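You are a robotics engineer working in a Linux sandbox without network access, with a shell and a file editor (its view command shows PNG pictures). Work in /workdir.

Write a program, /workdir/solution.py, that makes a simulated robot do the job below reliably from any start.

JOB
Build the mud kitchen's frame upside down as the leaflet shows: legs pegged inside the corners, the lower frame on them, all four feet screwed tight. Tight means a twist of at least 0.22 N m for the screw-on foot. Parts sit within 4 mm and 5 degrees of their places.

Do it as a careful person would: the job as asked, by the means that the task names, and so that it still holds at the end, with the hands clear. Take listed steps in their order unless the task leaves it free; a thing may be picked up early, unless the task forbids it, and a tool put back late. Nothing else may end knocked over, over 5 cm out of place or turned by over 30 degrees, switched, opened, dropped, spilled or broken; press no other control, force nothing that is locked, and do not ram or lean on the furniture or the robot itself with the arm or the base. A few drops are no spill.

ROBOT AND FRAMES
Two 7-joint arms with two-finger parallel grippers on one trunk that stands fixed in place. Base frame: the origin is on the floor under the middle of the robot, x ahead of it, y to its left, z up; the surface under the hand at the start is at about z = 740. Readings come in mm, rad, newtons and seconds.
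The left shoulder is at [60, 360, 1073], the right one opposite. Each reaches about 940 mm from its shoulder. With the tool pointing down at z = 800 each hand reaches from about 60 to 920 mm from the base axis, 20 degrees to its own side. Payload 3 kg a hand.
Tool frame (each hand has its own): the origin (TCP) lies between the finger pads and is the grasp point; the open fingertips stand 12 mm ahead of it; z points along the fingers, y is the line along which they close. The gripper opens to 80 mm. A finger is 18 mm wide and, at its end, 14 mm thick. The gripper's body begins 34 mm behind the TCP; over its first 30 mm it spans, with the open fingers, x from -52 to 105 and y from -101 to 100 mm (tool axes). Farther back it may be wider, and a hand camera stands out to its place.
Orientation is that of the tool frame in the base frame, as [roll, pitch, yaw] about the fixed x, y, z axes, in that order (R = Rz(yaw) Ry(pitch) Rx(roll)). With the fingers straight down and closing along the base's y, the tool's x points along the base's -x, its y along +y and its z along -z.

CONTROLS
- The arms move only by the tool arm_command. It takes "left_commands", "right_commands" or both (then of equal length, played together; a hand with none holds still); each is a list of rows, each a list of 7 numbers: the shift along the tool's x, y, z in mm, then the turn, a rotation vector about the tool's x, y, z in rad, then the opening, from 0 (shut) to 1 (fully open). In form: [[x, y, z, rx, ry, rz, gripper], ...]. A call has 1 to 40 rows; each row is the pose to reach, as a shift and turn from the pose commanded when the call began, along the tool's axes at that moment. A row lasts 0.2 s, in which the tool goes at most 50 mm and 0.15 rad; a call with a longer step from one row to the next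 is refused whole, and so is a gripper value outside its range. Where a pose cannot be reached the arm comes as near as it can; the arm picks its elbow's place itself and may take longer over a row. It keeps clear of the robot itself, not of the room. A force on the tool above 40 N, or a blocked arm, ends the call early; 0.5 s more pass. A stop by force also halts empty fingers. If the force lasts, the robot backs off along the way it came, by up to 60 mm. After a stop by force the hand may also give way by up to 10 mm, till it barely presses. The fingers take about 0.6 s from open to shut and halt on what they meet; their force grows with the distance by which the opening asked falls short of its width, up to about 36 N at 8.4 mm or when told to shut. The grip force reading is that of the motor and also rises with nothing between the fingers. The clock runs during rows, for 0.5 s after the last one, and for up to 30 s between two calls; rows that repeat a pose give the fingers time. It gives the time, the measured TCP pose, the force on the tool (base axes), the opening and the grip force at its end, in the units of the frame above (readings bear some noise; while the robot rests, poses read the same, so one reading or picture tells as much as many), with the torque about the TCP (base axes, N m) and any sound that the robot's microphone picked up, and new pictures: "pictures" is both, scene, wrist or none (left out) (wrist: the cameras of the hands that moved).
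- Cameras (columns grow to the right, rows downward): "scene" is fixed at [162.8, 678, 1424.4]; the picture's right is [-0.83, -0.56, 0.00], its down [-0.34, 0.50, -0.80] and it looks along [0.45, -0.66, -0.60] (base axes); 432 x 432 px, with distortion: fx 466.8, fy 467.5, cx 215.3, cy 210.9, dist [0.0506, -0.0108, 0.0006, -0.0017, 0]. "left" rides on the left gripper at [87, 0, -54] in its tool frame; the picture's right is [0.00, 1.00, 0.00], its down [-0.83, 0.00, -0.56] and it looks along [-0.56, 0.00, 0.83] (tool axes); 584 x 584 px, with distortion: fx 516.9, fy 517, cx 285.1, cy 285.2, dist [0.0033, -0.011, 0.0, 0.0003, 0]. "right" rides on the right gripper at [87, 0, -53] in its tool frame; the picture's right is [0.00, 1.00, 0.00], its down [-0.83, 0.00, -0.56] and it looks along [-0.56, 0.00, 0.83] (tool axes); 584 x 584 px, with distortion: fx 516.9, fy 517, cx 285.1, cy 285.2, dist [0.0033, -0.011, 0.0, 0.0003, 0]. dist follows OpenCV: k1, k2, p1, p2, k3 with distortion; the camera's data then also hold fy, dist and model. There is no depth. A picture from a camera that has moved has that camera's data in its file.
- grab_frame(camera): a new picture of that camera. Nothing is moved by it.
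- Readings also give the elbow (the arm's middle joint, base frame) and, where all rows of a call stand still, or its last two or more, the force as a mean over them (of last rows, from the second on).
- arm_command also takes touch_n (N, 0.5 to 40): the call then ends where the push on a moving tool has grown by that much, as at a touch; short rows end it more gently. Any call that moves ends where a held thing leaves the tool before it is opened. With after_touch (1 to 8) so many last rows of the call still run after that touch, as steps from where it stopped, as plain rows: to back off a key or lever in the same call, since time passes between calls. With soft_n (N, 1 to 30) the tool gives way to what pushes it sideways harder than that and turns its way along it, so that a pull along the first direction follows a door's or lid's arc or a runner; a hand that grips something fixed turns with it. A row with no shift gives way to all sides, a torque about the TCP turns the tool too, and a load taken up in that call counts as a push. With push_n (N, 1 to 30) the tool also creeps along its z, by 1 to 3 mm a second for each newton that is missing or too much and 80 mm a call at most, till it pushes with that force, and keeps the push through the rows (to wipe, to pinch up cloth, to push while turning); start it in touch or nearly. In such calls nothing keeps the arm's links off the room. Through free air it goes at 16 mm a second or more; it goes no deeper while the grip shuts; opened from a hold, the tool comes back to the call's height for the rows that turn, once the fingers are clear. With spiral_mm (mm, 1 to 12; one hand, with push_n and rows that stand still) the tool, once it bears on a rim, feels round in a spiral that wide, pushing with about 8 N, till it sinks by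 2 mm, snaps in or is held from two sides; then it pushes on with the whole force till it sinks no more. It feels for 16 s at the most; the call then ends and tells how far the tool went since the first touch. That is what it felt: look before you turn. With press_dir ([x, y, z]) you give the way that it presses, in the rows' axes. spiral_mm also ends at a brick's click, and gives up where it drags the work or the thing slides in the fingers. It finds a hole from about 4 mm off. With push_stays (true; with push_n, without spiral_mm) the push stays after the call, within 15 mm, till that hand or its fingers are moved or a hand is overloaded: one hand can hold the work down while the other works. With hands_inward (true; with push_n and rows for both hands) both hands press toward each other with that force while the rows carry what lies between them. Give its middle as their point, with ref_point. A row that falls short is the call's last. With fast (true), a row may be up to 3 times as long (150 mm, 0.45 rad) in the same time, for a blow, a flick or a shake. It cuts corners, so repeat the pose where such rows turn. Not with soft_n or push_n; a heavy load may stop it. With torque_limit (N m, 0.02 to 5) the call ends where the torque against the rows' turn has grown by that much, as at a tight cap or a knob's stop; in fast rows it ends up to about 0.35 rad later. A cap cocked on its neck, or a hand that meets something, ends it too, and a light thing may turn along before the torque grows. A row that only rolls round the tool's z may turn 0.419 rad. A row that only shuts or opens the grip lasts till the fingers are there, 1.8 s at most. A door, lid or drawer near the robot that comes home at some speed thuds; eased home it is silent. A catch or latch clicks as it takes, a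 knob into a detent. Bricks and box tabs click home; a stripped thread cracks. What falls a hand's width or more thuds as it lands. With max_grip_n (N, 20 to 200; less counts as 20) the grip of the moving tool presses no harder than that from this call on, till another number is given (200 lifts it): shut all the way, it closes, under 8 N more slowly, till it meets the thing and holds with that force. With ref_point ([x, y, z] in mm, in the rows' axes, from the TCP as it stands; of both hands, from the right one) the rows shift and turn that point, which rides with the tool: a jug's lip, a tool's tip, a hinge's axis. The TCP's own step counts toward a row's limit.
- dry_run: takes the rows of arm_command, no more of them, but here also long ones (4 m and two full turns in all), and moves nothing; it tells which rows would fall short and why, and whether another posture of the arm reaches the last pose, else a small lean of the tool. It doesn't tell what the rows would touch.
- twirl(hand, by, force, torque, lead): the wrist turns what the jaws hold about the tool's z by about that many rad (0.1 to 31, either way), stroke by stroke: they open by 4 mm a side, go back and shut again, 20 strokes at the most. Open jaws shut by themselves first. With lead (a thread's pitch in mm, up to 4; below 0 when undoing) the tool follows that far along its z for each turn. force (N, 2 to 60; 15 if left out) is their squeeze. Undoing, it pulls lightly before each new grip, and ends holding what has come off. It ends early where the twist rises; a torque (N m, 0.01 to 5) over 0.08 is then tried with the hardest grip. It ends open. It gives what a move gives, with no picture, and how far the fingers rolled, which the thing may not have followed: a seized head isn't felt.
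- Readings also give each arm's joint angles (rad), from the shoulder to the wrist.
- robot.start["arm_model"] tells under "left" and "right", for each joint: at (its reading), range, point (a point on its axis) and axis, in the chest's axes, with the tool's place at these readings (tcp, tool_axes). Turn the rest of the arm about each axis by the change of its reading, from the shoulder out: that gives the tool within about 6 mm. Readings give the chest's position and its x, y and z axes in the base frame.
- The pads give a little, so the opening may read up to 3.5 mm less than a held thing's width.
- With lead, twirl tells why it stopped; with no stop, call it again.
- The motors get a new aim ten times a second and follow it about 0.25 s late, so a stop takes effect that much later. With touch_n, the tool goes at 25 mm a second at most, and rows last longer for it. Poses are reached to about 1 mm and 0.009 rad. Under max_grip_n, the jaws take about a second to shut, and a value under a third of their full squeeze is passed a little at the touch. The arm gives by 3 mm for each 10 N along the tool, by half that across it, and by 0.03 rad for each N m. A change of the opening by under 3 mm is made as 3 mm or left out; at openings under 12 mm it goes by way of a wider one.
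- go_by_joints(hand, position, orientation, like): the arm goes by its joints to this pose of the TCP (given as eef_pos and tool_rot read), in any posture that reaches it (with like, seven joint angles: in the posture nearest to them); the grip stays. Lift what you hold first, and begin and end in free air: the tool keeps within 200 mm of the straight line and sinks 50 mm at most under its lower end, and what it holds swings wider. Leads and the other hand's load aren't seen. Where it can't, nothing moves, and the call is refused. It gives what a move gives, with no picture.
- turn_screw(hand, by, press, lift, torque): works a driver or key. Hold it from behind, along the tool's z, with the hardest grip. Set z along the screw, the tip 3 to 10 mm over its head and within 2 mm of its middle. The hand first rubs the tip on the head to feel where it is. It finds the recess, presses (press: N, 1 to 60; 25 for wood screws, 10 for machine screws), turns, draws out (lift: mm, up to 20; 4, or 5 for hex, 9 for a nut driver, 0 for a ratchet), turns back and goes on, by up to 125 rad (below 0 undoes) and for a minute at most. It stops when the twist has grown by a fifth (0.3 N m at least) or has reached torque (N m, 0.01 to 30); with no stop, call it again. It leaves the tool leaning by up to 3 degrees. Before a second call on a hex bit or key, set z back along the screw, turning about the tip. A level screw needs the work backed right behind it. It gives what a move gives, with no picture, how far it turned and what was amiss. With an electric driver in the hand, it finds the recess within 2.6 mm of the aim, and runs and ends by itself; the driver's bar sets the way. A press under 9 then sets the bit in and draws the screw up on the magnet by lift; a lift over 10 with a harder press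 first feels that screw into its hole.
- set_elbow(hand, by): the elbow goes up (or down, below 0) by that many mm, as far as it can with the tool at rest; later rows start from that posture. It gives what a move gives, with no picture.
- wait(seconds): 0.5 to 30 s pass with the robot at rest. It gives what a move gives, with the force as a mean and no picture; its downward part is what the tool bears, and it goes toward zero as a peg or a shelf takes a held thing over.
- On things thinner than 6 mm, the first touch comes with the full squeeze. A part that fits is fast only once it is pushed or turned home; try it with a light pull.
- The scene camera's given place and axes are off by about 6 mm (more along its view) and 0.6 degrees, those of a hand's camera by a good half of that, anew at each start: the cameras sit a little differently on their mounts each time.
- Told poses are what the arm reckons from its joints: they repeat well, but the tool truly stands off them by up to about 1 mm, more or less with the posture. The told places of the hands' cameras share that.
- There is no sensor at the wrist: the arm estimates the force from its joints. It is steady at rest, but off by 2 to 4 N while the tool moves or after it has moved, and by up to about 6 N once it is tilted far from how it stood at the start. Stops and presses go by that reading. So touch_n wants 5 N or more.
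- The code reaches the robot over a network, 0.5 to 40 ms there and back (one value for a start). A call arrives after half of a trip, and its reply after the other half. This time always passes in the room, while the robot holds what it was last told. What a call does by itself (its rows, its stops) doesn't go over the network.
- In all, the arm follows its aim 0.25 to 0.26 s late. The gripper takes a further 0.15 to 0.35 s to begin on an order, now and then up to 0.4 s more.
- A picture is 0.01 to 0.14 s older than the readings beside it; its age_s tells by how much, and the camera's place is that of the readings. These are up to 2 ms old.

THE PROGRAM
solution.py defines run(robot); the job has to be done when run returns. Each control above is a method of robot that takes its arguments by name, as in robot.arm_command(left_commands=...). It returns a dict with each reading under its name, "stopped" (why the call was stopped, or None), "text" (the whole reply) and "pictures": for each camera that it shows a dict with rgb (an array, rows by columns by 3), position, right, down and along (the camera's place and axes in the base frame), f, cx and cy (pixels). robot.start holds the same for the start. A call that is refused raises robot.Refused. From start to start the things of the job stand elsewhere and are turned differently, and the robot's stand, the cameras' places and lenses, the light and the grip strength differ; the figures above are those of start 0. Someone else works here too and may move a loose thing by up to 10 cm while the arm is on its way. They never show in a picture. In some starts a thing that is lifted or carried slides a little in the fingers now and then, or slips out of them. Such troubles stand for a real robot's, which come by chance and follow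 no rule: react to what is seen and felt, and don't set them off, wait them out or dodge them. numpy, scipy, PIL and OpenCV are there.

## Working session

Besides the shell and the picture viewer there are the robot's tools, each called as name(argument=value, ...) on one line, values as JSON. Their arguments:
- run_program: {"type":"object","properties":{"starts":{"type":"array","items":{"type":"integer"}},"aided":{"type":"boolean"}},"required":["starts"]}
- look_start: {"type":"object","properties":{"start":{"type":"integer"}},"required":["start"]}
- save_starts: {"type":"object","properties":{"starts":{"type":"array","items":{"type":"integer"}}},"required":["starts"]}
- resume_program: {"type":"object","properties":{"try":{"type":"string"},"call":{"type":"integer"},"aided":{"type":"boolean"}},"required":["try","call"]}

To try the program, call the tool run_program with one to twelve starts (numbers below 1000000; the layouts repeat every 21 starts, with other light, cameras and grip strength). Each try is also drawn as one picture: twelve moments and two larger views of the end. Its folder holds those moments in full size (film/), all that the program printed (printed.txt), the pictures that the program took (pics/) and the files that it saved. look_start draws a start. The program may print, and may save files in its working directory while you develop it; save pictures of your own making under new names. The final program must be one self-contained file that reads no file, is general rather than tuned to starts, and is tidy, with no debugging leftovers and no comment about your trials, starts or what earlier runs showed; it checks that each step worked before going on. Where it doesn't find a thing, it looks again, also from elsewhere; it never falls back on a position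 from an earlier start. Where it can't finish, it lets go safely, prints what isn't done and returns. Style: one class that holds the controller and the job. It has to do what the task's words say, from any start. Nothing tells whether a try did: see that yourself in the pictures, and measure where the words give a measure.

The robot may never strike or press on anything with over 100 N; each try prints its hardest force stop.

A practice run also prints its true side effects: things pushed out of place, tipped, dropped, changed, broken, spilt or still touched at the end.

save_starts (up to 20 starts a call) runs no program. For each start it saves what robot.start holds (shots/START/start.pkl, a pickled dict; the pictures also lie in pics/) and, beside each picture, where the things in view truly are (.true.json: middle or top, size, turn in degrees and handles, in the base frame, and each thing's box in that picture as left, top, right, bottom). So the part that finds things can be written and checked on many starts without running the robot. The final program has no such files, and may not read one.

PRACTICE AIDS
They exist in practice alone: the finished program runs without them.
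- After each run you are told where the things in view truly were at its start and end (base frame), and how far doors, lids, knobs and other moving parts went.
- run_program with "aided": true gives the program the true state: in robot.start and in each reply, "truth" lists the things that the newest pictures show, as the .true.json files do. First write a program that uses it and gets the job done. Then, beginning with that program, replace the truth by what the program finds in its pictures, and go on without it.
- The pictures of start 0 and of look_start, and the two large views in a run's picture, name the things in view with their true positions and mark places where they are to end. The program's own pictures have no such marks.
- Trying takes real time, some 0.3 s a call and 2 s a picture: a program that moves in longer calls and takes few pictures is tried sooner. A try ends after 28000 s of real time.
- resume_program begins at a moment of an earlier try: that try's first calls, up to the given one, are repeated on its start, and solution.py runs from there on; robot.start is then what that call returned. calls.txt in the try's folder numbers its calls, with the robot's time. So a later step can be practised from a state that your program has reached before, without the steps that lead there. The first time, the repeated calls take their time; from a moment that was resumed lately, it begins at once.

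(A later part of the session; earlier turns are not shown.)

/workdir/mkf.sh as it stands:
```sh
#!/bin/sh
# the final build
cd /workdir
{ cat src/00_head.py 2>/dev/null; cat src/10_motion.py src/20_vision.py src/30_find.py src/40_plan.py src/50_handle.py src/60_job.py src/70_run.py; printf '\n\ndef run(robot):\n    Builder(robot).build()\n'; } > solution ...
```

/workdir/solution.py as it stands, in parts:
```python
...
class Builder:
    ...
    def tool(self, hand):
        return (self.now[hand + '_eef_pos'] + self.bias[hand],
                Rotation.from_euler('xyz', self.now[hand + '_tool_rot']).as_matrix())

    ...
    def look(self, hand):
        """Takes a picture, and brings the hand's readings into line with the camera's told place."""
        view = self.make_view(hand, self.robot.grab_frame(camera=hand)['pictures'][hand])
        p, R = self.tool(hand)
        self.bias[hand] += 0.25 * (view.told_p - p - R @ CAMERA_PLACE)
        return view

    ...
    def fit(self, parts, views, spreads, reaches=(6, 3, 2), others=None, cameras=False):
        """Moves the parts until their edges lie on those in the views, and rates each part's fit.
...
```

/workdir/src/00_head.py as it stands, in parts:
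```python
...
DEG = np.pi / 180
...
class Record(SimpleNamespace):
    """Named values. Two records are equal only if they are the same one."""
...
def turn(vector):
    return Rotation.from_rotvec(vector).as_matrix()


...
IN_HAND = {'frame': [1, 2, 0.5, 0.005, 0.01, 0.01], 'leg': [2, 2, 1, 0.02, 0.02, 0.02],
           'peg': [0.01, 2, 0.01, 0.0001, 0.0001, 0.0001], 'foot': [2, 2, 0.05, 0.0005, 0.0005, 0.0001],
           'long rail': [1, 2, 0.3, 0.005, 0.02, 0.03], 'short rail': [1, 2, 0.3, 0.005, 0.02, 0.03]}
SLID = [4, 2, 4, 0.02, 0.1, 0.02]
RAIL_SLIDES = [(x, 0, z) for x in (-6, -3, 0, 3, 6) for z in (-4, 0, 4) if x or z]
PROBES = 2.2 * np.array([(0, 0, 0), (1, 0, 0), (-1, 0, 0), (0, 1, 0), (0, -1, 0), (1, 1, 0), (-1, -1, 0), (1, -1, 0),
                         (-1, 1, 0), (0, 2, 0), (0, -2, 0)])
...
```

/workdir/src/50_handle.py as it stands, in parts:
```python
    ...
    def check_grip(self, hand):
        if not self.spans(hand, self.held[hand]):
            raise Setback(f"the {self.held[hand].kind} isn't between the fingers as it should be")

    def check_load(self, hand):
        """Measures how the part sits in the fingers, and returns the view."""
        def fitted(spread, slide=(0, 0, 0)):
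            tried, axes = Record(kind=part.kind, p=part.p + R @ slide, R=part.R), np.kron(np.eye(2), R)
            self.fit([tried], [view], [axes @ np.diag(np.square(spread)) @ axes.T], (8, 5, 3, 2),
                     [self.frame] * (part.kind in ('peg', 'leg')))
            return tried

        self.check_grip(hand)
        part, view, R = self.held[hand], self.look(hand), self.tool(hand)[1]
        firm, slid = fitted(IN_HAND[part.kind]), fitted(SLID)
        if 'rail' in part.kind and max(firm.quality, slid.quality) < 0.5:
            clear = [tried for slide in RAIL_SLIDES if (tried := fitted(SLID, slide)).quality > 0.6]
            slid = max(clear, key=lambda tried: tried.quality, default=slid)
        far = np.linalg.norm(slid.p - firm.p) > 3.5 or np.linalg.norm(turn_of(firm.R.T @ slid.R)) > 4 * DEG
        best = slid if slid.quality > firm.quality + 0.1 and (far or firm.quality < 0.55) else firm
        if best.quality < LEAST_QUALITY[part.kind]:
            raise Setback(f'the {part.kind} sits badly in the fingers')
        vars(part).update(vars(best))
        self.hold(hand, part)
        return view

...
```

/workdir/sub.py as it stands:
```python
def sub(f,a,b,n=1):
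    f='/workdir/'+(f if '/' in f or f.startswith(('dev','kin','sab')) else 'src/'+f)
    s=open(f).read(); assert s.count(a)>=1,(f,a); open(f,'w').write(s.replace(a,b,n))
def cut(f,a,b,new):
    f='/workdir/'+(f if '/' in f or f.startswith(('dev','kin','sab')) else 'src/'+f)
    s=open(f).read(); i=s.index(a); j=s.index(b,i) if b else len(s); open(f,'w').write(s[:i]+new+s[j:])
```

View /workdir/tmp/a.png

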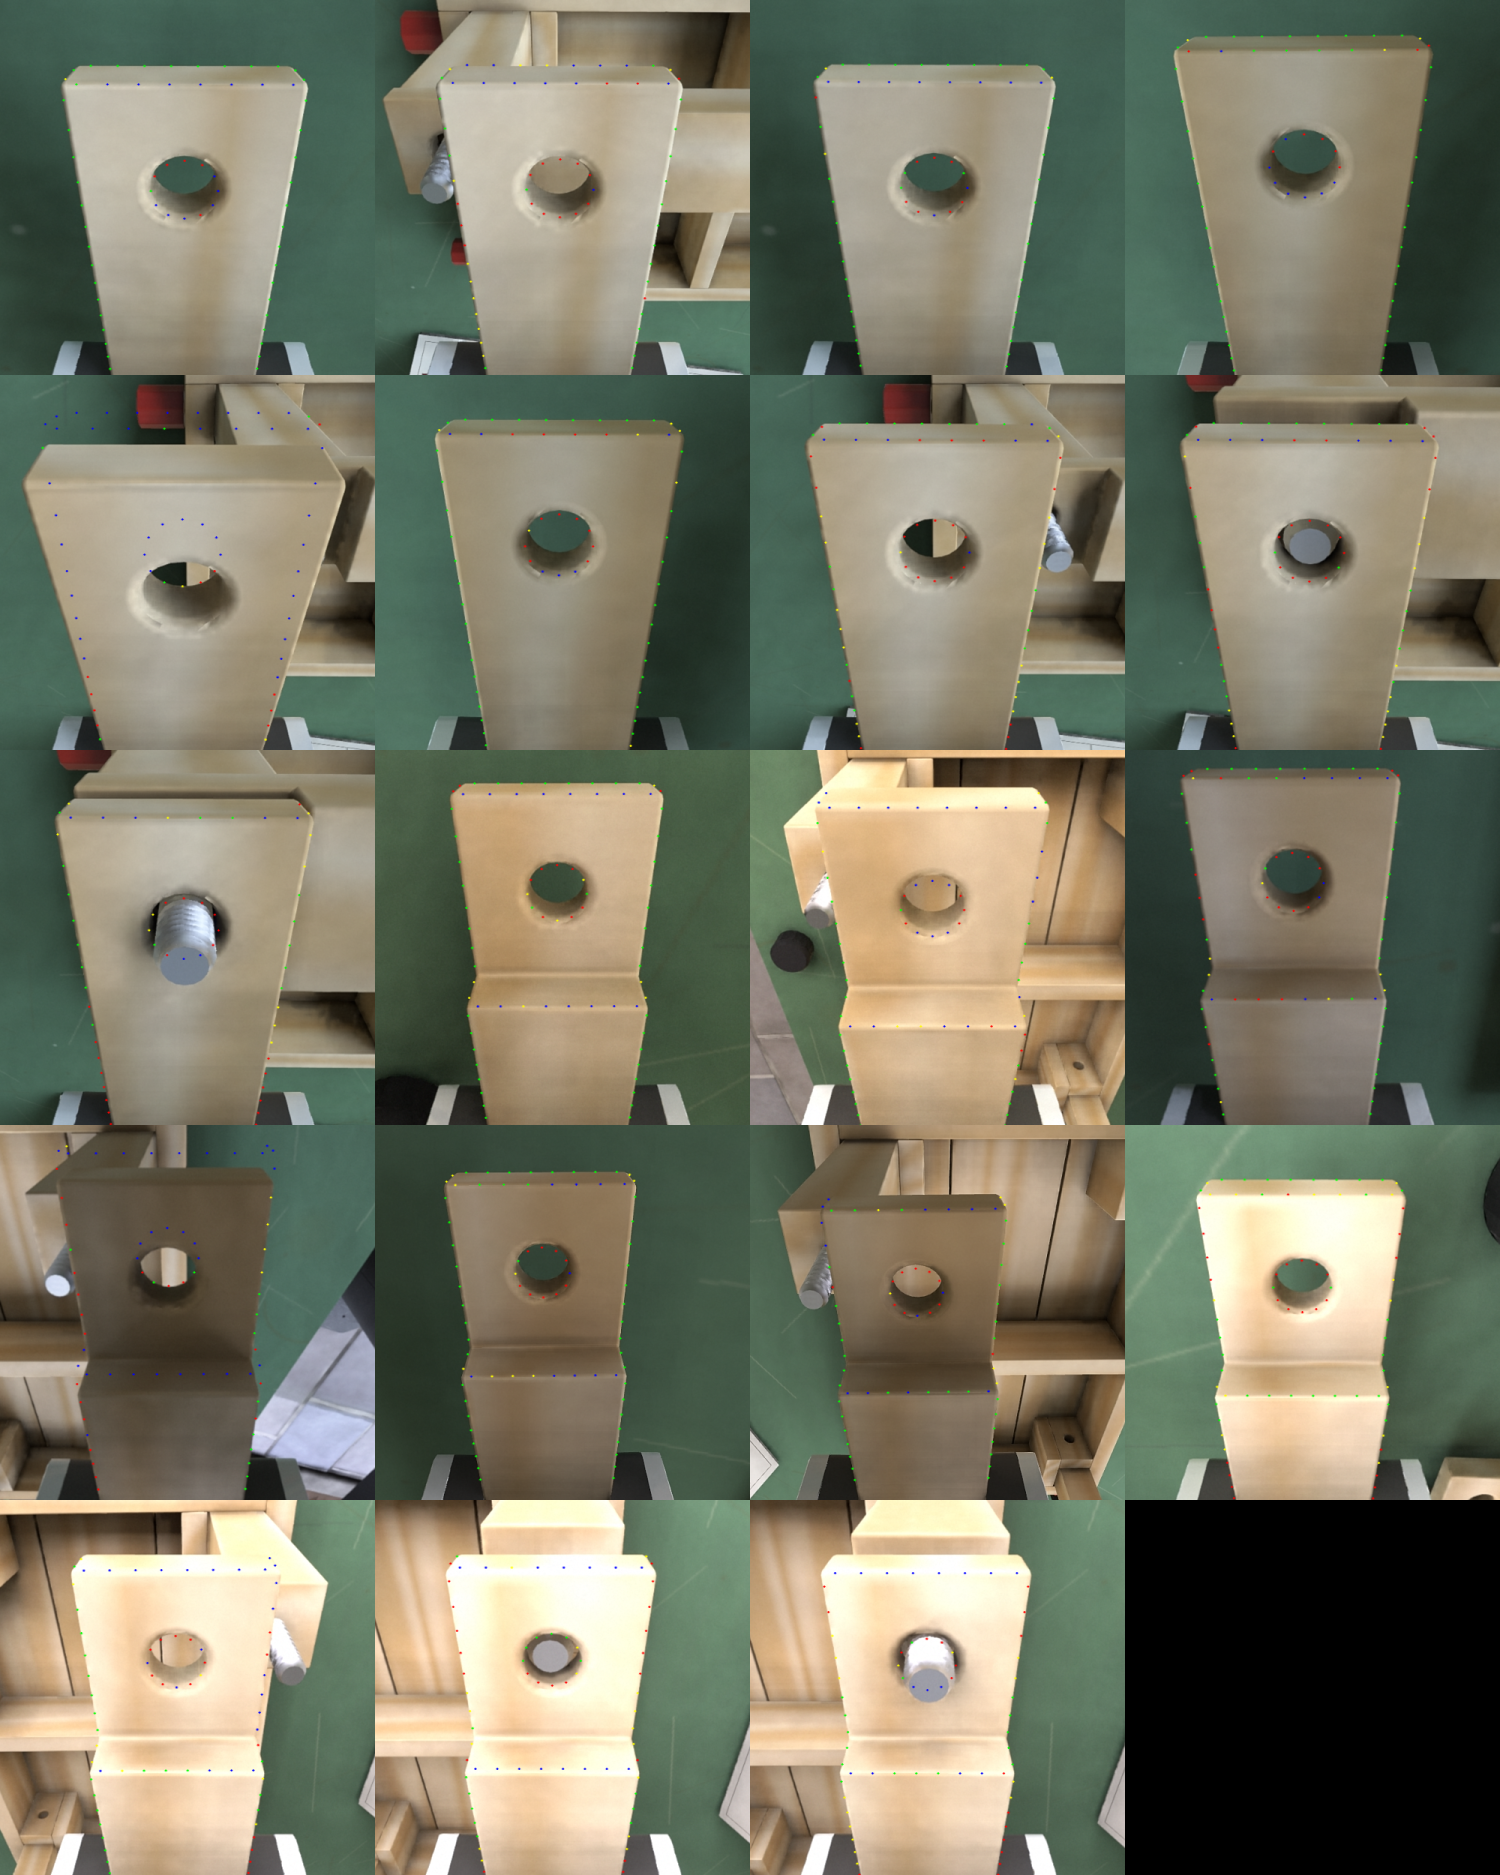

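```bash
cd /workdir && python3 - <<'E'
from sub import *
sub('00_head.py',"RAIL_SLIDES = [(x, 0, z) for x in (-6, -3, 0, 3, 6) for z in (-4, 0, 4) if x or z]\n","RAIL_SLIDES = list(itertools.product((-6, -3, 0, 3, 6), (-10, -5, 0, 5, 10)))\n")
sub('50_handle.py','''        def fitted(spread, slide=(0, 0, 0)):
            tried, axes = Record(kind=part.kind, p=part.p + R @ slide, R=part.R), np.kron(np.eye(2), R)
''','''        def fitted(spread, slide=0, pitch=0):
            tilt, axes = turn(R[:, 1] * pitch * DEG), np.kron(np.eye(2), R)
            tried = Record(kind=part.kind, p=p + tilt @ (part.p + slide * R[:, 0] - p), R=tilt @ part.R)
''')
sub('50_handle.py',"part, view, R = self.held[hand], self.look(hand), self.tool(hand)[1]","part, view, (p, R) = self.held[hand], self.look(hand), self.tool(hand)")
sub('50_handle.py',"fitted(SLID, slide)).quality","fitted(SLID, *slide)).quality")
E
./mkf.sh; time python3 railq4.py /workdir/solution.py; grep -n -A26 "def check_load" solution.py
```

```text
108 503 ok 0.8 [-2.9   0.78 -0.16] [ 0.26 -0.22  0.16]
108 505 ok 0.77 [-2.87  0.76 -0.17] [ 0.25 -0.41  0.22]
108 620 ok 0.7 [-2.98  0.79  0.19] [-0.05 -0.62  0.17]
108 560 ok 0.83 [ 1.04  1.02 -0.15] [ 0.02 -0.01 -0.41]
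108 563 ok 0.32 [ 1.6   0.78 -4.92] [ 0.09 -0.21  0.02]
108 675 ok 0.83 [-0.36  0.76  0.19] [ 0.02 -0.65  0.16]
108 678 ok 0.7 [-0.56  0.72  0.32] [0.01 0.17 0.27]
108 682 ok 0.7 [-0.47  0.65  0.46] [0.03 0.36 0.28]
108 685 ok 0.68 [-0.49  0.82  0.65] [0.03 0.82 0.09]
99 402 ok 0.74 [-0.41 -0.43  0.01] [-0.02 -0.03 -0.03]
99 404 ok 0.62 [-0.36 -0.58  7.13] [0.02 4.61 0.05]
101 349 ok 0.88 [-0.85 -0.08  0.02] [-0.02 -0.31  0.28]
101 351 the long rail sits badly in the fingers
104 439 ok 0.88 [-0.16 -0.11 -0.02] [0.03 0.13 0.22]
104 441 ok 0.76 [-3.78  0.15  4.29] [ 0.21  2.16 -0.01]
103 341 ok 0.95 [-1.09  0.98  0.09] [ 0.02  0.91 -0.33]
103 344 ok 0.53 [-1.16  1.71  0.15] [ 0.05  0.87 -0.67]
103 348 ok 0.65 [-0.79  1.08  0.18] [ 0.04  0.87 -0.38]
103 351 ok 0.7 [-1.41  1.12  0.26] [ 0.04  1.05 -0.38]
1600:    def check_load(self, hand):
1601-        """Measures how the part sits in the fingers, and returns the view."""
1602-        def fitted(spread, slide=0, pitch=0):
1603-            tilt, axes = turn(R[:, 1] * pitch * DEG), np.kron(np.eye(2), R)
1604-            tried = Record(kind=part.kind, p=p + tilt @ (part.p + slide * R[:, 0] - p), R=tilt @ part.R)
1605-            self.fit([tried], [view], [axes @ np.diag(np.square(spread)) @ axes.T], (8, 5, 3, 2),
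1606-                     [self.frame] * (part.kind in ('peg', 'leg')))
1607-            return tried
1608-
1609-        self.check_grip(hand)
1610-        part, view, (p, R) = self.held[hand], self.look(hand), self.tool(hand)
1611-        firm, slid = fitted(IN_HAND[part.kind]), fitted(SLID)
1612-        if 'rail' in part.kind and max(firm.quality, slid.quality) < 0.5:
1613-            clear = [tried for slide in RAIL_SLIDES if (tried := fitted(SLID, *slide)).quality > 0.6]
1614-            slid = max(clear, key=lambda tried: tried.quality, default=slid)
1615-        far = np.linalg.norm(slid.p - firm.p) > 3.5 or np.linalg.norm(turn_of(firm.R.T @ slid.R)) > 4 * DEG
1616-        best = slid if slid.quality > firm.quality + 0.1 and (far or firm.quality < 0.55) else firm
1617-        if best.quality < LEAST_QUALITY[part.kind]:
1618-            raise Setback(f'the {part.kind} sits badly in the fingers')
1619-        vars(part).update(vars(best))
1620-        self.hold(hand, part)
1621-        return view
1622-
1623-    def pick(self, part, way):
1624-        """Looks at the part once more, takes it in this way and lifts it a little."""
1625-        hand, table = way.hand, GRASPS[part.kind]
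1626-        self.attempt = part, hand, way.index
real	0m3.594s
user	0m3.578s
sys	0m0.083s
```

```bash
cd /workdir && python3 - <<'E'
from sub import *
sub('00_head.py',"RAIL_SLIDES = list(itertools.product((-6, -3, 0, 3, 6), (-10, -5, 0, 5, 10)))\n","RAIL_SLIDES = -5, -2.5, 2.5, 5\n")
cut('50_handle.py',"        def fitted(spread, slide=0, pitch=0):","        far = np.linalg.norm(slid.p - firm.p)",'''        def fitted(spread, slide=0.0):
            tried, axes = Record(kind=part.kind, p=part.p + slide * R[:, 0], R=part.R), np.kron(np.eye(2), R)
            self.fit([tried], [view], [axes @ np.diag(np.square(spread)) @ axes.T], (8, 5, 3, 2),
                     [self.frame] * (part.kind in ('peg', 'leg')))
            return tried

        self.check_grip(hand)
        part, view, R = self.held[hand], self.look(hand), self.tool(hand)[1]
        firm, slid = fitted(IN_HAND[part.kind]), fitted(SLID)
        if 'rail' in part.kind and firm.quality < 0.45:
            clear = [tried for slide in RAIL_SLIDES if (tried := fitted(IN_HAND[part.kind], slide)).quality > 0.6]
            firm = max(clear, key=lambda tried: tried.quality, default=firm)
''')
E
./mkf.sh; python3 railq4.py /workdir/solution.py; awk 'length>120' solution.py; python3 -c "import solution"; diff bak/final_051.py solution.py; cp solution.py bak/final_052.py; md5sum solution.py
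```

```text
108 503 ok 0.83 [-2.9  0.8  0. ] [ 0.03 -0.1   0.16]
108 505 ok 0.73 [-2.86  0.77 -0.04] [ 0.02 -0.31  0.23]
108 620 ok 0.63 [-2.99  0.79  0.08] [-0.01 -0.69  0.17]
108 560 ok 0.83 [ 1.04  1.02 -0.15] [ 0.02 -0.01 -0.41]
108 563 ok 0.32 [ 1.6   0.78 -4.92] [ 0.09 -0.21  0.02]
108 675 ok 0.83 [-0.36  0.76  0.19] [ 0.02 -0.65  0.16]
108 678 ok 0.7 [-0.56  0.72  0.32] [0.01 0.17 0.27]
108 682 ok 0.7 [-0.47  0.65  0.46] [0.03 0.36 0.28]
108 685 ok 0.68 [-0.49  0.82  0.65] [0.03 0.82 0.09]
99 402 ok 0.74 [-0.41 -0.43  0.01] [-0.02 -0.03 -0.03]
99 404 ok 0.35 [ 1.22  1.6  -0.01] [ 0.01  1.59 -0.86]
101 349 ok 0.88 [-0.85 -0.08  0.02] [-0.02 -0.31  0.28]
101 351 the long rail sits badly in the fingers
104 439 ok 0.88 [-0.16 -0.11 -0.02] [0.03 0.13 0.22]
104 441 ok 0.74 [-3.89  0.26 -0.04] [ 0.05  0.23 -0.04]
103 341 ok 0.95 [-1.09  0.98  0.09] [ 0.02  0.91 -0.33]
103 344 ok 0.53 [-1.16  1.71  0.15] [ 0.05  0.87 -0.67]
103 348 ok 0.65 [-0.79  1.08  0.18] [ 0.04  0.87 -0.38]
103 351 ok 0.7 [-1.41  1.12  0.26] [ 0.04  1.05 -0.38]
317a318
> RAIL_SLIDES = -5, -2.5, 2.5, 5
1601,1604c1602,1603
<         self.check_grip(hand)
<         part, view, axes = self.held[hand], self.look(hand), np.kron(np.eye(2), self.tool(hand)[1])
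<         firm, slid = (Record(kind=part.kind, p=part.p, R=part.R) for _ in range(2))
<         for tried, spread in (firm, IN_HAND[part.kind]), (slid, SLID):
---
>         def fitted(spread, slide=0.0):
>             tried, axes = Record(kind=part.kind, p=part.p + slide * R[:, 0], R=part.R), np.kron(np.eye(2), R)
1606a1606,1613
>             return tried
> 
>         self.check_grip(hand)
>         part, view, R = self.held[hand], self.look(hand), self.tool(hand)[1]
>         firm, slid = fitted(IN_HAND[part.kind]), fitted(SLID)
>         if 'rail' in part.kind and firm.quality < 0.45:
>             clear = [tried for slide in RAIL_SLIDES if (tried := fitted(IN_HAND[part.kind], slide)).quality > 0.6]
>             firm = max(clear, key=lambda tried: tried.quality, default=firm)
0bac7e8353c87fb8560349c72cd5e463  solution.py
```

run_program(starts=[109,110,111,112,113,114,115,116,117,118,119,120])

```text
start 109: the program ran to its end; ended at 1360 s after 856 calls; force stops 0; side effects: none; picture: runs/052_start109/film.png
truly, at the start (base frame, mm): upturned top frame middle [563.0, -59.0, 773.0], turned -179.0 degrees; pine leg middle [530.0, 508.0, 839.0], turned 82.0 degrees; red locking peg middle [433.0, 229.0, 751.0], turned -21.0 degrees; pine leg middle [798.0, -117.0, 839.0], turned -15.0 degrees; red locking peg middle [423.0, -267.0, 751.0], turned -34.0 degrees; pine leg middle [725.0, -321.0, 839.0], turned -155.0 degrees; red locking peg middle [510.0, -247.0, 751.0], turned -20.0 degrees; pine leg middle [527.0, 365.0, 839.0], turned -141.0 degrees; red locking peg middle [504.0, 274.0, 751.0], turned -16.0 degrees; long lower rail middle [650.0, 465.0, 749.0], turned -87.0 degrees; short lower rail middle [697.0, 172.0,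 749.0], turned 35.0 degrees; long lower rail middle [603.0, -514.0, 749.0], turned 147.0 degrees; short lower rail middle [519.0, -378.0, 749.0], turned 0.0 degrees; screw-on foot middle [495.0, 194.0, 750.0], turned 18.0 degrees; screw-on foot middle [726.0, -250.0, 750.0], turned -27.0 degrees; screw-on foot middle [624.0, -276.0, 750.0], turned -174.0 degrees
truly, at the end (base frame, mm): upturned top frame middle [681.0, 39.0, 773.0], turned -101.0 degrees; pine leg middle [623.0, 201.0, 850.0], turned 77.0 degrees; red locking peg middle [627.0, 219.0, 780.0], turned -2.0 degrees; pine leg middle [739.0, -124.0, 850.0], turned 78.0 degrees; red locking peg middle [562.0, -108.0, 780.0], turned -2.0 degrees; pine leg middle [566.0, -90.0, 850.0], turned -103.0 degrees; red locking peg middle [736.0, -142.0, 780.0], turned -2.0 degrees; pine leg middle [796.0, 168.0, 850.0], turned 77.0 degrees; red locking peg middle [799.0, 185.0, 780.0], turned 161.0 degrees; long lower rail middle [594.0, 56.0, 929.0], turned 79.0 degrees; short lower rail middle [710.0, 185.0, 929.0], turned 169.0 degrees; long lower rail middle [768.0, 23.0, 929.0], turned -101.0 degrees; short lower rail middle [653.0, -107.0, 929.0], turned -11.0 degrees; screw-on foot middle [796.0, 168.0, 948.0], turned 140.0 degrees; screw-on foot middle [739.0, -124.0, 948.0], turned 157.0 degrees; screw-on foot middle [566.0, -90.0, 948.0], turned 10.0 degrees
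setback: the peg isn't where it was
setback: the peg isn't where it was
setback: the peg isn't where it was
done

start 110: the program ran to its end; ended at 600 s after 354 calls; force stops 0; side effects: none; picture: runs/052_start110/film.png
truly, at the start (base frame, mm): upturned top frame middle [616.0, 4.0, 773.0], turned 74.0 degrees; pine leg middle [833.0, 133.0, 839.0], turned 92.0 degrees; red locking peg middle [460.0, 293.0, 751.0], turned -11.0 degrees; pine leg middle [693.0, -303.0, 839.0], turned 42.0 degrees; red locking peg middle [475.0, -285.0, 751.0], turned -46.0 degrees; pine leg middle [822.0, -305.0, 839.0], turned -89.0 degrees; red locking peg middle [557.0, -278.0, 751.0], turned -32.0 degrees; pine leg middle [859.0, 63.0, 839.0], turned 141.0 degrees; red locking peg middle [546.0, 275.0, 751.0], turned -34.0 degrees; long lower rail middle [773.0, 452.0, 749.0], turned 1.0 degrees; short lower rail middle [540.0, 387.0, 749.0], turned -6.0 degrees; long lower rail middle [611.0, -446.0, 749.0], turned 175.0 degrees; short lower rail middle [563.0, -379.0, 749.0], turned -3.0 degrees; screw-on foot middle [855.0, 274.0, 750.0], turned 101.0 degrees; screw-on foot middle [818.0, -155.0, 750.0], turned -172.0 degrees; screw-on foot middle [838.0, -95.0, 750.0], turned 170.0 degrees
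truly, at the end (base frame, mm): upturned top frame middle [616.0, 5.0, 773.0], turned 74.0 degrees; pine leg middle [571.0, 171.0, 849.0], turned 74.0 degrees; red locking peg middle [460.0, 293.0, 751.0], turned -11.0 degrees; red locking peg middle [475.0, -285.0, 751.0], turned -46.0 degrees; pine leg middle [661.0, -162.0, 849.0], turned -106.0 degrees; red locking peg middle [557.0, -278.0, 751.0], turned -32.0 degrees; pine leg middle [880.0, -40.0, 755.0], turned -106.0 degrees; red locking peg middle [546.0, 275.0, 751.0], turned -34.0 degrees; long lower rail middle [773.0, 452.0, 749.0], turned 1.0 degrees; short lower rail middle [540.0, 387.0, 749.0], turned -6.0 degrees; long lower rail middle [611.0, -446.0, 749.0], turned 175.0 degrees; short lower rail middle [563.0, -379.0, 749.0], turned -3.0 degrees; screw-on foot middle [809.0, 331.0, 750.0], turned 101.0 degrees; screw-on foot middle [780.0, -391.0, 750.0], turned -82.0 degrees; screw-on foot middle [750.0, -541.0, 750.0], turned 174.0 degrees; screw-on foot middle [719.0, 331.0, 750.0], turned -11.0 degrees
setback: the leg isn't between the fingers as it should be
setback: no leg can be taken
setback: no leg can be taken
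setback: no leg can be taken
setback: no leg can be taken
setback: no leg can be taken
setback: no leg can be taken
not done: 1 of 4 for 'leg', 4 of 4 for 'peg', 2 of 2 for 'long rail', 2 of 2 for 'short rail', 4 of 4 for 'foot'

start 111: the program ran to its end; ended at 1102 s after 667 calls; force stops 0; side effects: none; picture: runs/052_start111/film.png
truly, at the start (base frame, mm): upturned top frame middle [655.0, 35.0, 773.0], turned 76.0 degrees; pine leg middle [868.0, 204.0, 839.0], turned -38.0 degrees; red locking peg middle [505.0, 335.0, 751.0], turned -19.0 degrees; pine leg middle [890.0, -161.0, 839.0], turned -77.0 degrees; red locking peg middle [533.0, -234.0, 751.0], turned -29.0 degrees; pine leg middle [680.0, -409.0, 839.0], turned -165.0 degrees; red locking peg middle [655.0, -248.0, 751.0], turned -18.0 degrees; pine leg middle [691.0, 349.0, 839.0], turned -96.0 degrees; red locking peg middle [569.0, 338.0, 751.0], turned -25.0 degrees; long lower rail middle [710.0, 526.0, 749.0], turned -12.0 degrees; short lower rail middle [598.0, 419.0, 749.0], turned -2.0 degrees; long lower rail middle [829.0, -389.0, 749.0], turned -75.0 degrees; short lower rail middle [610.0, -337.0, 749.0], turned -5.0 degrees; screw-on foot middle [764.0, 303.0, 750.0], turned -76.0 degrees; screw-on foot middle [859.0, 41.0, 750.0], turned -83.0 degrees; screw-on foot middle [720.0, -239.0, 750.0], turned 61.0 degrees
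truly, at the end (base frame, mm): upturned top frame middle [601.0, -3.0, 773.0], turned 90.0 degrees; pine leg middle [689.0, 146.0, 850.0], turned -92.0 degrees; red locking peg middle [512.0, 163.0, 780.0], turned 171.0 degrees; pine leg middle [690.0, -152.0, 850.0], turned -92.0 degrees; red locking peg middle [513.0, -170.0, 780.0], turned 10.0 degrees; pine leg middle [513.0, -152.0, 850.0], turned -92.0 degrees; red locking peg middle [691.0, -170.0, 780.0], turned 172.0 degrees; pine leg middle [512.0, 145.0, 849.0], turned -90.0 degrees; red locking peg middle [689.0, 163.0, 780.0], turned 171.0 degrees; long lower rail middle [513.0, -3.0, 929.0], turned -90.0 degrees; short lower rail middle [601.0, 145.0, 929.0], turned 0.0 degrees; long lower rail middle [689.0, -4.0, 929.0], turned 90.0 degrees; short lower rail middle [602.0, -152.0, 929.0], turned 0.0 degrees; screw-on foot middle [512.0, 145.0, 948.0], turned -20.0 degrees; screw-on foot middle [513.0, -152.0, 948.0], turned 53.0 degrees; screw-on foot middle [690.0, -152.0, 948.0], turned -65.0 degrees
done

start 112: the program ran to its end; ended at 1401 s after 853 calls; force stops 0; side effects: none; picture: runs/052_start112/film.png
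truly, at the start (base frame, mm): upturned top frame middle [615.0, 69.0, 773.0], turned 10.0 degrees; pine leg middle [569.0, 313.0, 839.0], turned -43.0 degrees; red locking peg middle [393.0, 309.0, 751.0], turned -17.0 degrees; pine leg middle [747.0, -135.0, 839.0], turned -1.0 degrees; red locking peg middle [550.0, -214.0, 751.0], turned -20.0 degrees; pine leg middle [611.0, -162.0, 839.0], turned -148.0 degrees; red locking peg middle [437.0, -254.0, 751.0], turned 11.0 degrees; pine leg middle [655.0, 292.0, 839.0], turned 3.0 degrees; red locking peg middle [441.0, 294.0, 751.0], turned -21.0 degrees; long lower rail middle [608.0, 565.0, 749.0], turned 1.0 degrees; short lower rail middle [516.0, 449.0, 749.0], turned 0.0 degrees; long lower rail middle [580.0, -485.0, 749.0], turned 29.0 degrees; short lower rail middle [588.0, -343.0, 749.0], turned 9.0 degrees; screw-on foot middle [788.0, 309.0, 750.0], turned 62.0 degrees; screw-on foot middle [851.0, -179.0, 750.0], turned 90.0 degrees; screw-on foot middle [459.0, -142.0, 750.0], turned 77.0 degrees
truly, at the end (base frame, mm): upturned top frame middle [598.0, 20.0, 773.0], turned 70.0 degrees; pine leg middle [567.0, 189.0, 850.0], turned 67.0 degrees; red locking peg middle [573.0, 206.0, 780.0], turned -10.0 degrees; pine leg middle [630.0, -150.0, 850.0], turned 68.0 degrees; red locking peg middle [623.0, -168.0, 780.0], turned -12.0 degrees; pine leg middle [464.0, -89.0, 850.0], turned -112.0 degrees; pine leg middle [733.0, 128.0, 850.0], turned -113.0 degrees; red locking peg middle [739.0, 146.0, 780.0], turned 152.0 degrees; short lower rail middle [650.0, 159.0, 929.0], turned -20.0 degrees; long lower rail middle [681.0, -10.0, 929.0], turned 70.0 degrees; screw-on foot middle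 [733.0, 128.0, 948.0], turned -151.0 degrees; screw-on foot middle [630.0, -150.0, 948.0], turned -97.0 degrees
setback: the long rail isn't between the fingers as it should be
setback: the fingers met something on the way to the foot
setback: the fingers met something on the way to the foot
done

start 113: the program ran to its end; ended at 1120 s after 682 calls; force stops 0; side effects: none; picture: runs/052_start113/film.png
truly, at the start (base frame, mm): upturned top frame middle [634.0, 13.0, 773.0], turned -86.0 degrees; pine leg middle [772.0, 344.0, 839.0], turned -129.0 degrees; red locking peg middle [454.0, 268.0, 751.0], turned -9.0 degrees; pine leg middle [762.0, -336.0, 839.0], turned 60.0 degrees; red locking peg middle [471.0, -271.0, 751.0], turned -24.0 degrees; pine leg middle [633.0, -283.0, 839.0], turned 38.0 degrees; red locking peg middle [577.0, -238.0, 751.0], turned -23.0 degrees; pine leg middle [643.0, 247.0, 839.0], turned -76.0 degrees; red locking peg middle [519.0, 266.0, 751.0], turned 1.0 degrees; long lower rail middle [674.0, 461.0, 749.0], turned -174.0 degrees; short lower rail middle [546.0, 378.0, 749.0], turned -8.0 degrees; long lower rail middle [685.0, -431.0, 749.0], turned 4.0 degrees; short lower rail middle [557.0, -368.0, 749.0], turned -4.0 degrees; screw-on foot middle [769.0, 270.0, 750.0], turned 68.0 degrees; screw-on foot middle [793.0, -267.0, 750.0], turned -166.0 degrees; screw-on foot middle [657.0, -534.0, 750.0], turned -56.0 degrees
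truly, at the end (base frame, mm): upturned top frame middle [597.0, 4.0, 773.0], turned -101.0 degrees; pine leg middle [713.0, 132.0, 850.0], turned 77.0 degrees; red locking peg middle [543.0, 184.0, 780.0], turned -2.0 degrees; pine leg middle [654.0, -159.0, 850.0], turned 77.0 degrees; red locking peg middle [478.0, -142.0, 780.0], turned 160.0 degrees; pine leg middle [481.0, -124.0, 850.0], turned 76.0 degrees; red locking peg middle [651.0, -176.0, 780.0], turned -2.0 degrees; pine leg middle [539.0, 167.0, 849.0], turned -103.0 degrees; red locking peg middle [717.0, 149.0, 780.0], turned -3.0 degrees; long lower rail middle [510.0, 20.0, 929.0], turned -101.0 degrees; short lower rail middle [626.0, 150.0, 929.0], turned -11.0 degrees; long lower rail middle [683.0, -13.0, 929.0], turned -101.0 degrees; short lower rail middle [568.0, -142.0, 929.0], turned -11.0 degrees; screw-on foot middle [713.0, 132.0, 948.0], turned 133.0 degrees; screw-on foot middle [654.0, -159.0, 948.0], turned 43.0 degrees; screw-on foot middle [481.0, -124.0, 948.0], turned 157.0 degrees
done

start 114: the program ran to its end; ended at 1143 s after 706 calls; force stops 0; side effects: none; picture: runs/052_start114/film.png
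truly, at the start (base frame, mm): upturned top frame middle [569.0, -3.0, 773.0], turned -91.0 degrees; pine leg middle [835.0, 254.0, 839.0], turned 59.0 degrees; red locking peg middle [422.0, 313.0, 751.0], turned -39.0 degrees; pine leg middle [728.0, 1.0, 839.0], turned 141.0 degrees; red locking peg middle [414.0, -252.0, 751.0], turned -27.0 degrees; pine leg middle [617.0, -526.0, 839.0], turned 179.0 degrees; red locking peg middle [491.0, -245.0, 751.0], turned 16.0 degrees; pine leg middle [627.0, 248.0, 839.0], turned -109.0 degrees; red locking peg middle [489.0, 261.0, 751.0], turned -15.0 degrees; long lower rail middle [687.0, 389.0, 749.0], turned -18.0 degrees; short lower rail middle [537.0, 501.0, 749.0], turned 178.0 degrees; long lower rail middle [706.0, -441.0, 749.0], turned 4.0 degrees; short lower rail middle [495.0, -365.0, 749.0], turned -5.0 degrees; screw-on foot middle [765.0, 258.0, 750.0], turned 90.0 degrees; screw-on foot middle [407.0, -142.0, 750.0], turned 108.0 degrees; screw-on foot middle [720.0, -240.0, 750.0], turned 40.0 degrees
truly, at the end (base frame, mm): upturned top frame middle [567.0, -2.0, 773.0], turned -92.0 degrees; pine leg middle [660.0, 143.0, 849.0], turned 86.0 degrees; red locking peg middle [484.0, 167.0, 780.0], turned 168.0 degrees; pine leg middle [651.0, -153.0, 850.0], turned 86.0 degrees; red locking peg middle [473.0, -166.0, 780.0], turned 7.0 degrees; pine leg middle [474.0, -148.0, 850.0], turned -94.0 degrees; red locking peg middle [650.0, -171.0, 780.0], turned 7.0 degrees; pine leg middle [483.0, 149.0, 849.0], turned -94.0 degrees; red locking peg middle [661.0, 162.0, 780.0], turned 169.0 degrees
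done

start 115: the program ran to its end; ended at 1172 s after 737 calls; force stops 0; side effects: none; picture: runs/052_start115/film.png
truly, at the start (base frame, mm): upturned top frame middle [575.0, -150.0, 773.0], turned -90.0 degrees; pine leg middle [704.0, 68.0, 839.0], turned -159.0 degrees; red locking peg middle [433.0, 106.0, 751.0], turned -25.0 degrees; pine leg middle [766.0, -347.0, 839.0], turned -162.0 degrees; red locking peg middle [405.0, -416.0, 751.0], turned 0.0 degrees; pine leg middle [744.0, -146.0, 839.0], turned 101.0 degrees; red locking peg middle [589.0, -405.0, 751.0], turned 16.0 degrees; pine leg middle [559.0, 370.0, 839.0], turned -85.0 degrees; long lower rail middle [721.0, 297.0, 749.0], turned -104.0 degrees; short lower rail middle [517.0, 278.0, 749.0], turned 11.0 degrees; long lower rail middle [641.0, -658.0, 749.0], turned 152.0 degrees; short lower rail middle [514.0, -519.0, 749.0], turned -8.0 degrees; screw-on foot middle [418.0, 17.0, 750.0], turned -2.0 degrees; screw-on foot middle [861.0, -496.0, 750.0], turned 109.0 degrees; screw-on foot middle [774.0, -289.0, 750.0], turned 61.0 degrees; screw-on foot middle [587.0, 120.0, 750.0], turned -132.0 degrees
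truly, at the end (base frame, mm): upturned top frame middle [575.0, -149.0, 773.0], turned -90.0 degrees; red locking peg middle [487.0, 18.0, 780.0], turned 9.0 degrees; pine leg middle [485.0, -297.0, 850.0], turned -92.0 degrees; red locking peg middle [485.0, -315.0, 780.0], turned 9.0 degrees; pine leg middle [662.0, -298.0, 850.0], turned 88.0 degrees; red locking peg middle [663.0, -316.0, 780.0], turned 7.0 degrees; pine leg middle [487.0, 0.0, 850.0], turned -92.0 degrees; red locking peg middle [663.0, 17.0, 780.0], turned 172.0 degrees; long lower rail middle [664.0, -150.0, 929.0], turned 90.0 degrees; short lower rail middle [575.0, -1.0, 929.0], turned 0.0 degrees; long lower rail middle [486.0, -149.0, 929.0], turned -90.0 degrees; short lower rail middle [574.0, -298.0, 929.0], turned 0.0 degrees; screw-on foot middle [488.0, 0.0, 948.0], turned 169.0 degrees; screw-on foot middle [662.0, -298.0, 948.0], turned -66.0 degrees; screw-on foot middle [485.0, -297.0, 948.0], turned -83.0 degrees; screw-on foot middle [664.0, -1.0, 948.0], turned -83.0 degrees
done

start 116: the program ran to its end; ended at 1080 s after 664 calls; force stops 0; side effects: none; picture: runs/052_start116/film.png
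truly, at the start (base frame, mm): upturned top frame middle [580.0, -71.0, 773.0], turned -95.0 degrees; pine leg middle [565.0, 192.0, 839.0], turned 50.0 degrees; red locking peg middle [431.0, 203.0, 751.0], turned -17.0 degrees; pine leg middle [817.0, -51.0, 839.0], turned -178.0 degrees; red locking peg middle [418.0, -352.0, 751.0], turned -24.0 degrees; pine leg middle [709.0, -307.0, 839.0], turned 112.0 degrees; red locking peg middle [487.0, -364.0, 751.0], turned -26.0 degrees; pine leg middle [802.0, 72.0, 839.0], turned 168.0 degrees; red locking peg middle [507.0, 278.0, 751.0], turned 6.0 degrees; long lower rail middle [565.0, 371.0, 749.0], turned -1.0 degrees; short lower rail middle [833.0, 220.0, 749.0], turned 25.0 degrees; long lower rail middle [534.0, -508.0, 749.0], turned -6.0 degrees; short lower rail middle [614.0, -441.0, 749.0], turned -2.0 degrees; screw-on foot middle [667.0, 478.0, 750.0], turned -84.0 degrees; screw-on foot middle [764.0, -511.0, 750.0], turned 78.0 degrees; screw-on foot middle [764.0, -304.0, 750.0], turned 78.0 degrees
truly, at the end (base frame, mm): upturned top frame middle [581.0, -72.0, 773.0], turned -96.0 degrees; pine leg middle [508.0, 85.0, 850.0], turned 82.0 degrees; red locking peg middle [510.0, 103.0, 780.0], turned 3.0 degrees; pine leg middle [654.0, -228.0, 850.0], turned -98.0 degrees; red locking peg middle [477.0, -228.0, 780.0], turned 166.0 degrees; pine leg middle [478.0, -210.0, 850.0], turned 82.0 degrees; red locking peg middle [652.0, -246.0, 780.0], turned 3.0 degrees; pine leg middle [684.0, 67.0, 850.0], turned 82.0 degrees; red locking peg middle [686.0, 85.0, 780.0], turned 3.0 degrees; long lower rail middle [493.0, -62.0, 929.0], turned -96.0 degrees; short lower rail middle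 [595.0, 77.0, 929.0], turned -6.0 degrees; long lower rail middle [669.0, -79.0, 929.0], turned 84.0 degrees; short lower rail middle [567.0, -219.0, 929.0], turned -6.0 degrees; screw-on foot middle [507.0, 85.0, 948.0], turned -46.0 degrees; screw-on foot middle [478.0, -210.0, 948.0], turned -127.0 degrees; screw-on foot middle [654.0, -228.0, 948.0], turned -74.0 degrees
done

start 117: the program ran to its end; ended at 1188 s after 700 calls; force stops 0; side effects: none; picture: runs/052_start117/film.png
truly, at the start (base frame, mm): upturned top frame middle [595.0, -13.0, 773.0], turned -66.0 degrees; pine leg middle [777.0, 368.0, 839.0], turned -143.0 degrees; red locking peg middle [484.0, 270.0, 751.0], turned -28.0 degrees; pine leg middle [832.0, 13.0, 839.0], turned -19.0 degrees; red locking peg middle [445.0, -299.0, 751.0], turned -12.0 degrees; pine leg middle [870.0, -299.0, 839.0], turned -105.0 degrees; red locking peg middle [549.0, -293.0, 751.0], turned -11.0 degrees; pine leg middle [799.0, 299.0, 839.0], turned 169.0 degrees; red locking peg middle [572.0, 276.0, 751.0], turned -7.0 degrees; long lower rail middle [598.0, 471.0, 749.0], turned 10.0 degrees; short lower rail middle [580.0, 373.0, 749.0], turned -11.0 degrees; long lower rail middle [823.0, -523.0, 749.0], turned -160.0 degrees; short lower rail middle [638.0, -377.0, 749.0], turned -5.0 degrees; screw-on foot middle [829.0, 72.0, 750.0], turned 89.0 degrees; screw-on foot middle [651.0, -301.0, 750.0], turned -127.0 degrees; screw-on foot middle [824.0, -409.0, 750.0], turned 37.0 degrees
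truly, at the end (base frame, mm): upturned top frame middle [604.0, -6.0, 773.0], turned -90.0 degrees; pine leg middle [516.0, 143.0, 850.0], turned 88.0 degrees; red locking peg middle [516.0, 161.0, 780.0], turned 8.0 degrees; pine leg middle [515.0, -154.0, 849.0], turned -92.0 degrees; red locking peg middle [515.0, -171.0, 780.0], turned 9.0 degrees; pine leg middle [691.0, -154.0, 849.0], turned -92.0 degrees; red locking peg middle [692.0, -172.0, 780.0], turned 172.0 degrees; pine leg middle [693.0, 143.0, 850.0], turned -92.0 degrees; red locking peg middle [692.0, 161.0, 780.0], turned 171.0 degrees; long lower rail middle [516.0, -4.0, 929.0], turned -90.0 degrees; short lower rail middle [604.0, 143.0, 929.0], turned 0.0 degrees; long lower rail middle [692.0, -5.0, 929.0], turned -90.0 degrees; short lower rail middle [603.0, -153.0, 929.0], turned 0.0 degrees; screw-on foot middle [515.0, -154.0, 948.0], turned 22.0 degrees; screw-on foot middle [691.0, -154.0, 948.0], turned -169.0 degrees
done

start 118: the program ran to its end; ended at 1282 s after 783 calls; force stops 0; side effects: none; picture: runs/052_start118/film.png
truly, at the start (base frame, mm): upturned top frame middle [625.0, 50.0, 773.0], turned -90.0 degrees; pine leg middle [806.0, 195.0, 839.0], turned -98.0 degrees; red locking peg middle [474.0, 369.0, 751.0], turned 3.0 degrees; pine leg middle [796.0, -11.0, 839.0], turned -157.0 degrees; red locking peg middle [460.0, -193.0, 751.0], turned -10.0 degrees; pine leg middle [700.0, -223.0, 839.0], turned 75.0 degrees; red locking peg middle [636.0, -204.0, 751.0], turned 10.0 degrees; pine leg middle [712.0, 267.0, 839.0], turned -42.0 degrees; red locking peg middle [452.0, 225.0, 751.0], turned -18.0 degrees; long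 lower rail middle [673.0, 513.0, 749.0], turned -16.0 degrees; short lower rail middle [708.0, 389.0, 749.0], turned 11.0 degrees; long lower rail middle [619.0, -383.0, 749.0], turned -3.0 degrees; short lower rail middle [565.0, -322.0, 749.0], turned 1.0 degrees; screw-on foot middle [824.0, 87.0, 750.0], turned 6.0 degrees; screw-on foot middle [840.0, -197.0, 750.0], turned -39.0 degrees; screw-on foot middle [821.0, -91.0, 750.0], turned -102.0 degrees
truly, at the end (base frame, mm): upturned top frame middle [623.0, 50.0, 773.0], turned -90.0 degrees; pine leg middle [712.0, 199.0, 850.0], turned -92.0 degrees; red locking peg middle [535.0, 217.0, 780.0], turned 9.0 degrees; pine leg middle [534.0, -98.0, 850.0], turned -92.0 degrees; red locking peg middle [535.0, -116.0, 780.0], turned 172.0 degrees; pine leg middle [711.0, -98.0, 849.0], turned 88.0 degrees; red locking peg middle [711.0, -116.0, 780.0], turned 9.0 degrees; pine leg middle [535.0, 199.0, 850.0], turned -92.0 degrees; red locking peg middle [712.0, 217.0, 780.0], turned 9.0 degrees; long lower rail middle [712.0, 51.0, 929.0], turned -90.0 degrees; short lower rail middle [623.0, 200.0, 929.0], turned 0.0 degrees; long lower rail middle [535.0, 51.0, 929.0], turned -90.0 degrees; short lower rail middle [623.0, -98.0, 929.0], turned -180.0 degrees; screw-on foot middle [712.0, 199.0, 948.0], turned 97.0 degrees; screw-on foot middle [711.0, -98.0, 948.0], turned 141.0 degrees; screw-on foot middle [535.0, 199.0, 948.0], turned 11.0 degrees
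setback: the leg isn't between the fingers as it should be
done

start 119: the program ran to its end; ended at 1214 s after 750 calls; force stops 0; side effects: none; picture: runs/052_start119/film.png
truly, at the start (base frame, mm): upturned top frame middle [620.0, -64.0, 773.0], turned -84.0 degrees; pine leg middle [819.0, 94.0, 839.0], turned 19.0 degrees; red locking peg middle [477.0, 238.0, 751.0], turned -35.0 degrees; pine leg middle [804.0, -312.0, 839.0], turned 101.0 degrees; red locking peg middle [488.0, -332.0, 751.0], turned -15.0 degrees; pine leg middle [938.0, -306.0, 839.0], turned -131.0 degrees; red locking peg middle [611.0, -332.0, 751.0], turned -21.0 degrees; pine leg middle [809.0, 175.0, 839.0], turned -88.0 degrees; red locking peg middle [590.0, 222.0, 751.0], turned -18.0 degrees; long lower rail middle [610.0, 379.0, 749.0], turned -1.0 degrees; short lower rail middle [676.0, 313.0, 749.0], turned 3.0 degrees; long lower rail middle [574.0, -560.0, 749.0], turned 28.0 degrees; short lower rail middle [543.0, -405.0, 749.0], turned 180.0 degrees; screw-on foot middle [639.0, 486.0, 750.0], turned 115.0 degrees; screw-on foot middle [816.0, -199.0, 750.0], turned -132.0 degrees; screw-on foot middle [687.0, -305.0, 750.0], turned -127.0 degrees
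truly, at the end (base frame, mm): upturned top frame middle [624.0, -66.0, 773.0], turned -85.0 degrees; red locking peg middle [521.0, 92.0, 780.0], turned 15.0 degrees; pine leg middle [550.0, -222.0, 850.0], turned 94.0 degrees; red locking peg middle [552.0, -242.0, 780.0], turned 176.0 degrees; pine leg middle [726.0, -205.0, 850.0], turned -86.0 degrees; red locking peg middle [728.0, -223.0, 780.0], turned 14.0 degrees; pine leg middle [522.0, 73.0, 850.0], turned -87.0 degrees; red locking peg middle [696.0, 108.0, 780.0], turned 15.0 degrees; long lower rail middle [712.0, -58.0, 929.0], turned -85.0 degrees; long lower rail middle [536.0, -73.0, 929.0], turned 95.0 degrees; short lower rail middle [638.0, -213.0, 929.0], turned -175.0 degrees; screw-on foot middle [698.0, 91.0, 948.0], turned 168.0 degrees; screw-on foot middle [725.0, -205.0, 948.0], turned 126.0 degrees; screw-on foot middle [550.0, -222.0, 948.0], turned 29.0 degrees
done

start 120: the program ran to its end; ended at 1095 s after 682 calls; force stops 0; side effects: none; picture: runs/052_start120/film.png
truly, at the start (base frame, mm): upturned top frame middle [633.0, -114.0, 773.0], turned -94.0 degrees; pine leg middle [556.0, 334.0, 839.0], turned -81.0 degrees; red locking peg middle [465.0, 186.0, 751.0], turned 5.0 degrees; pine leg middle [725.0, -342.0, 839.0], turned 163.0 degrees; red locking peg middle [459.0, -420.0, 751.0], turned -11.0 degrees; pine leg middle [834.0, -383.0, 839.0], turned -118.0 degrees; red locking peg middle [503.0, -360.0, 751.0], turned -10.0 degrees; pine leg middle [804.0, 61.0, 839.0], turned -168.0 degrees; red locking peg middle [558.0, 135.0, 751.0], turned -4.0 degrees; long lower rail middle [820.0, 332.0, 749.0], turned 2.0 degrees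; short lower rail middle [669.0, 231.0, 749.0], turned 167.0 degrees; long lower rail middle [639.0, -542.0, 749.0], turned 179.0 degrees; short lower rail middle [589.0, -651.0, 749.0], turned 29.0 degrees; screw-on foot middle [847.0, 217.0, 750.0], turned 89.0 degrees; screw-on foot middle [446.0, -102.0, 750.0], turned -42.0 degrees; screw-on foot middle [739.0, -466.0, 750.0], turned 93.0 degrees
truly, at the end (base frame, mm): upturned top frame middle [633.0, -115.0, 773.0], turned -94.0 degrees; pine leg middle [555.0, 39.0, 849.0], turned -96.0 degrees; red locking peg middle [557.0, 57.0, 780.0], turned 5.0 degrees; pine leg middle [534.0, -257.0, 849.0], turned 84.0 degrees; red locking peg middle [532.0, -274.0, 780.0], turned 4.0 degrees; pine leg middle [710.0, -270.0, 850.0], turned 84.0 degrees; red locking peg middle [708.0, -288.0, 780.0], turned 5.0 degrees; pine leg middle [732.0, 26.0, 850.0], turned 84.0 degrees; red locking peg middle [733.0, 44.0, 780.0], turned 168.0 degrees; long lower rail middle [544.0, -109.0, 929.0], turned -94.0 degrees; short lower rail middle [643.0, 32.0, 929.0], turned 176.0 degrees; long lower rail middle [721.0, -123.0, 929.0], turned -94.0 degrees; short lower rail middle [622.0, -264.0, 929.0], turned -4.0 degrees; screw-on foot middle [732.0, 26.0, 948.0], turned 138.0 degrees; screw-on foot middle [534.0, -257.0, 948.0], turned 134.0 degrees; screw-on foot middle [710.0, -270.0, 948.0], turned -69.0 degrees
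done
```

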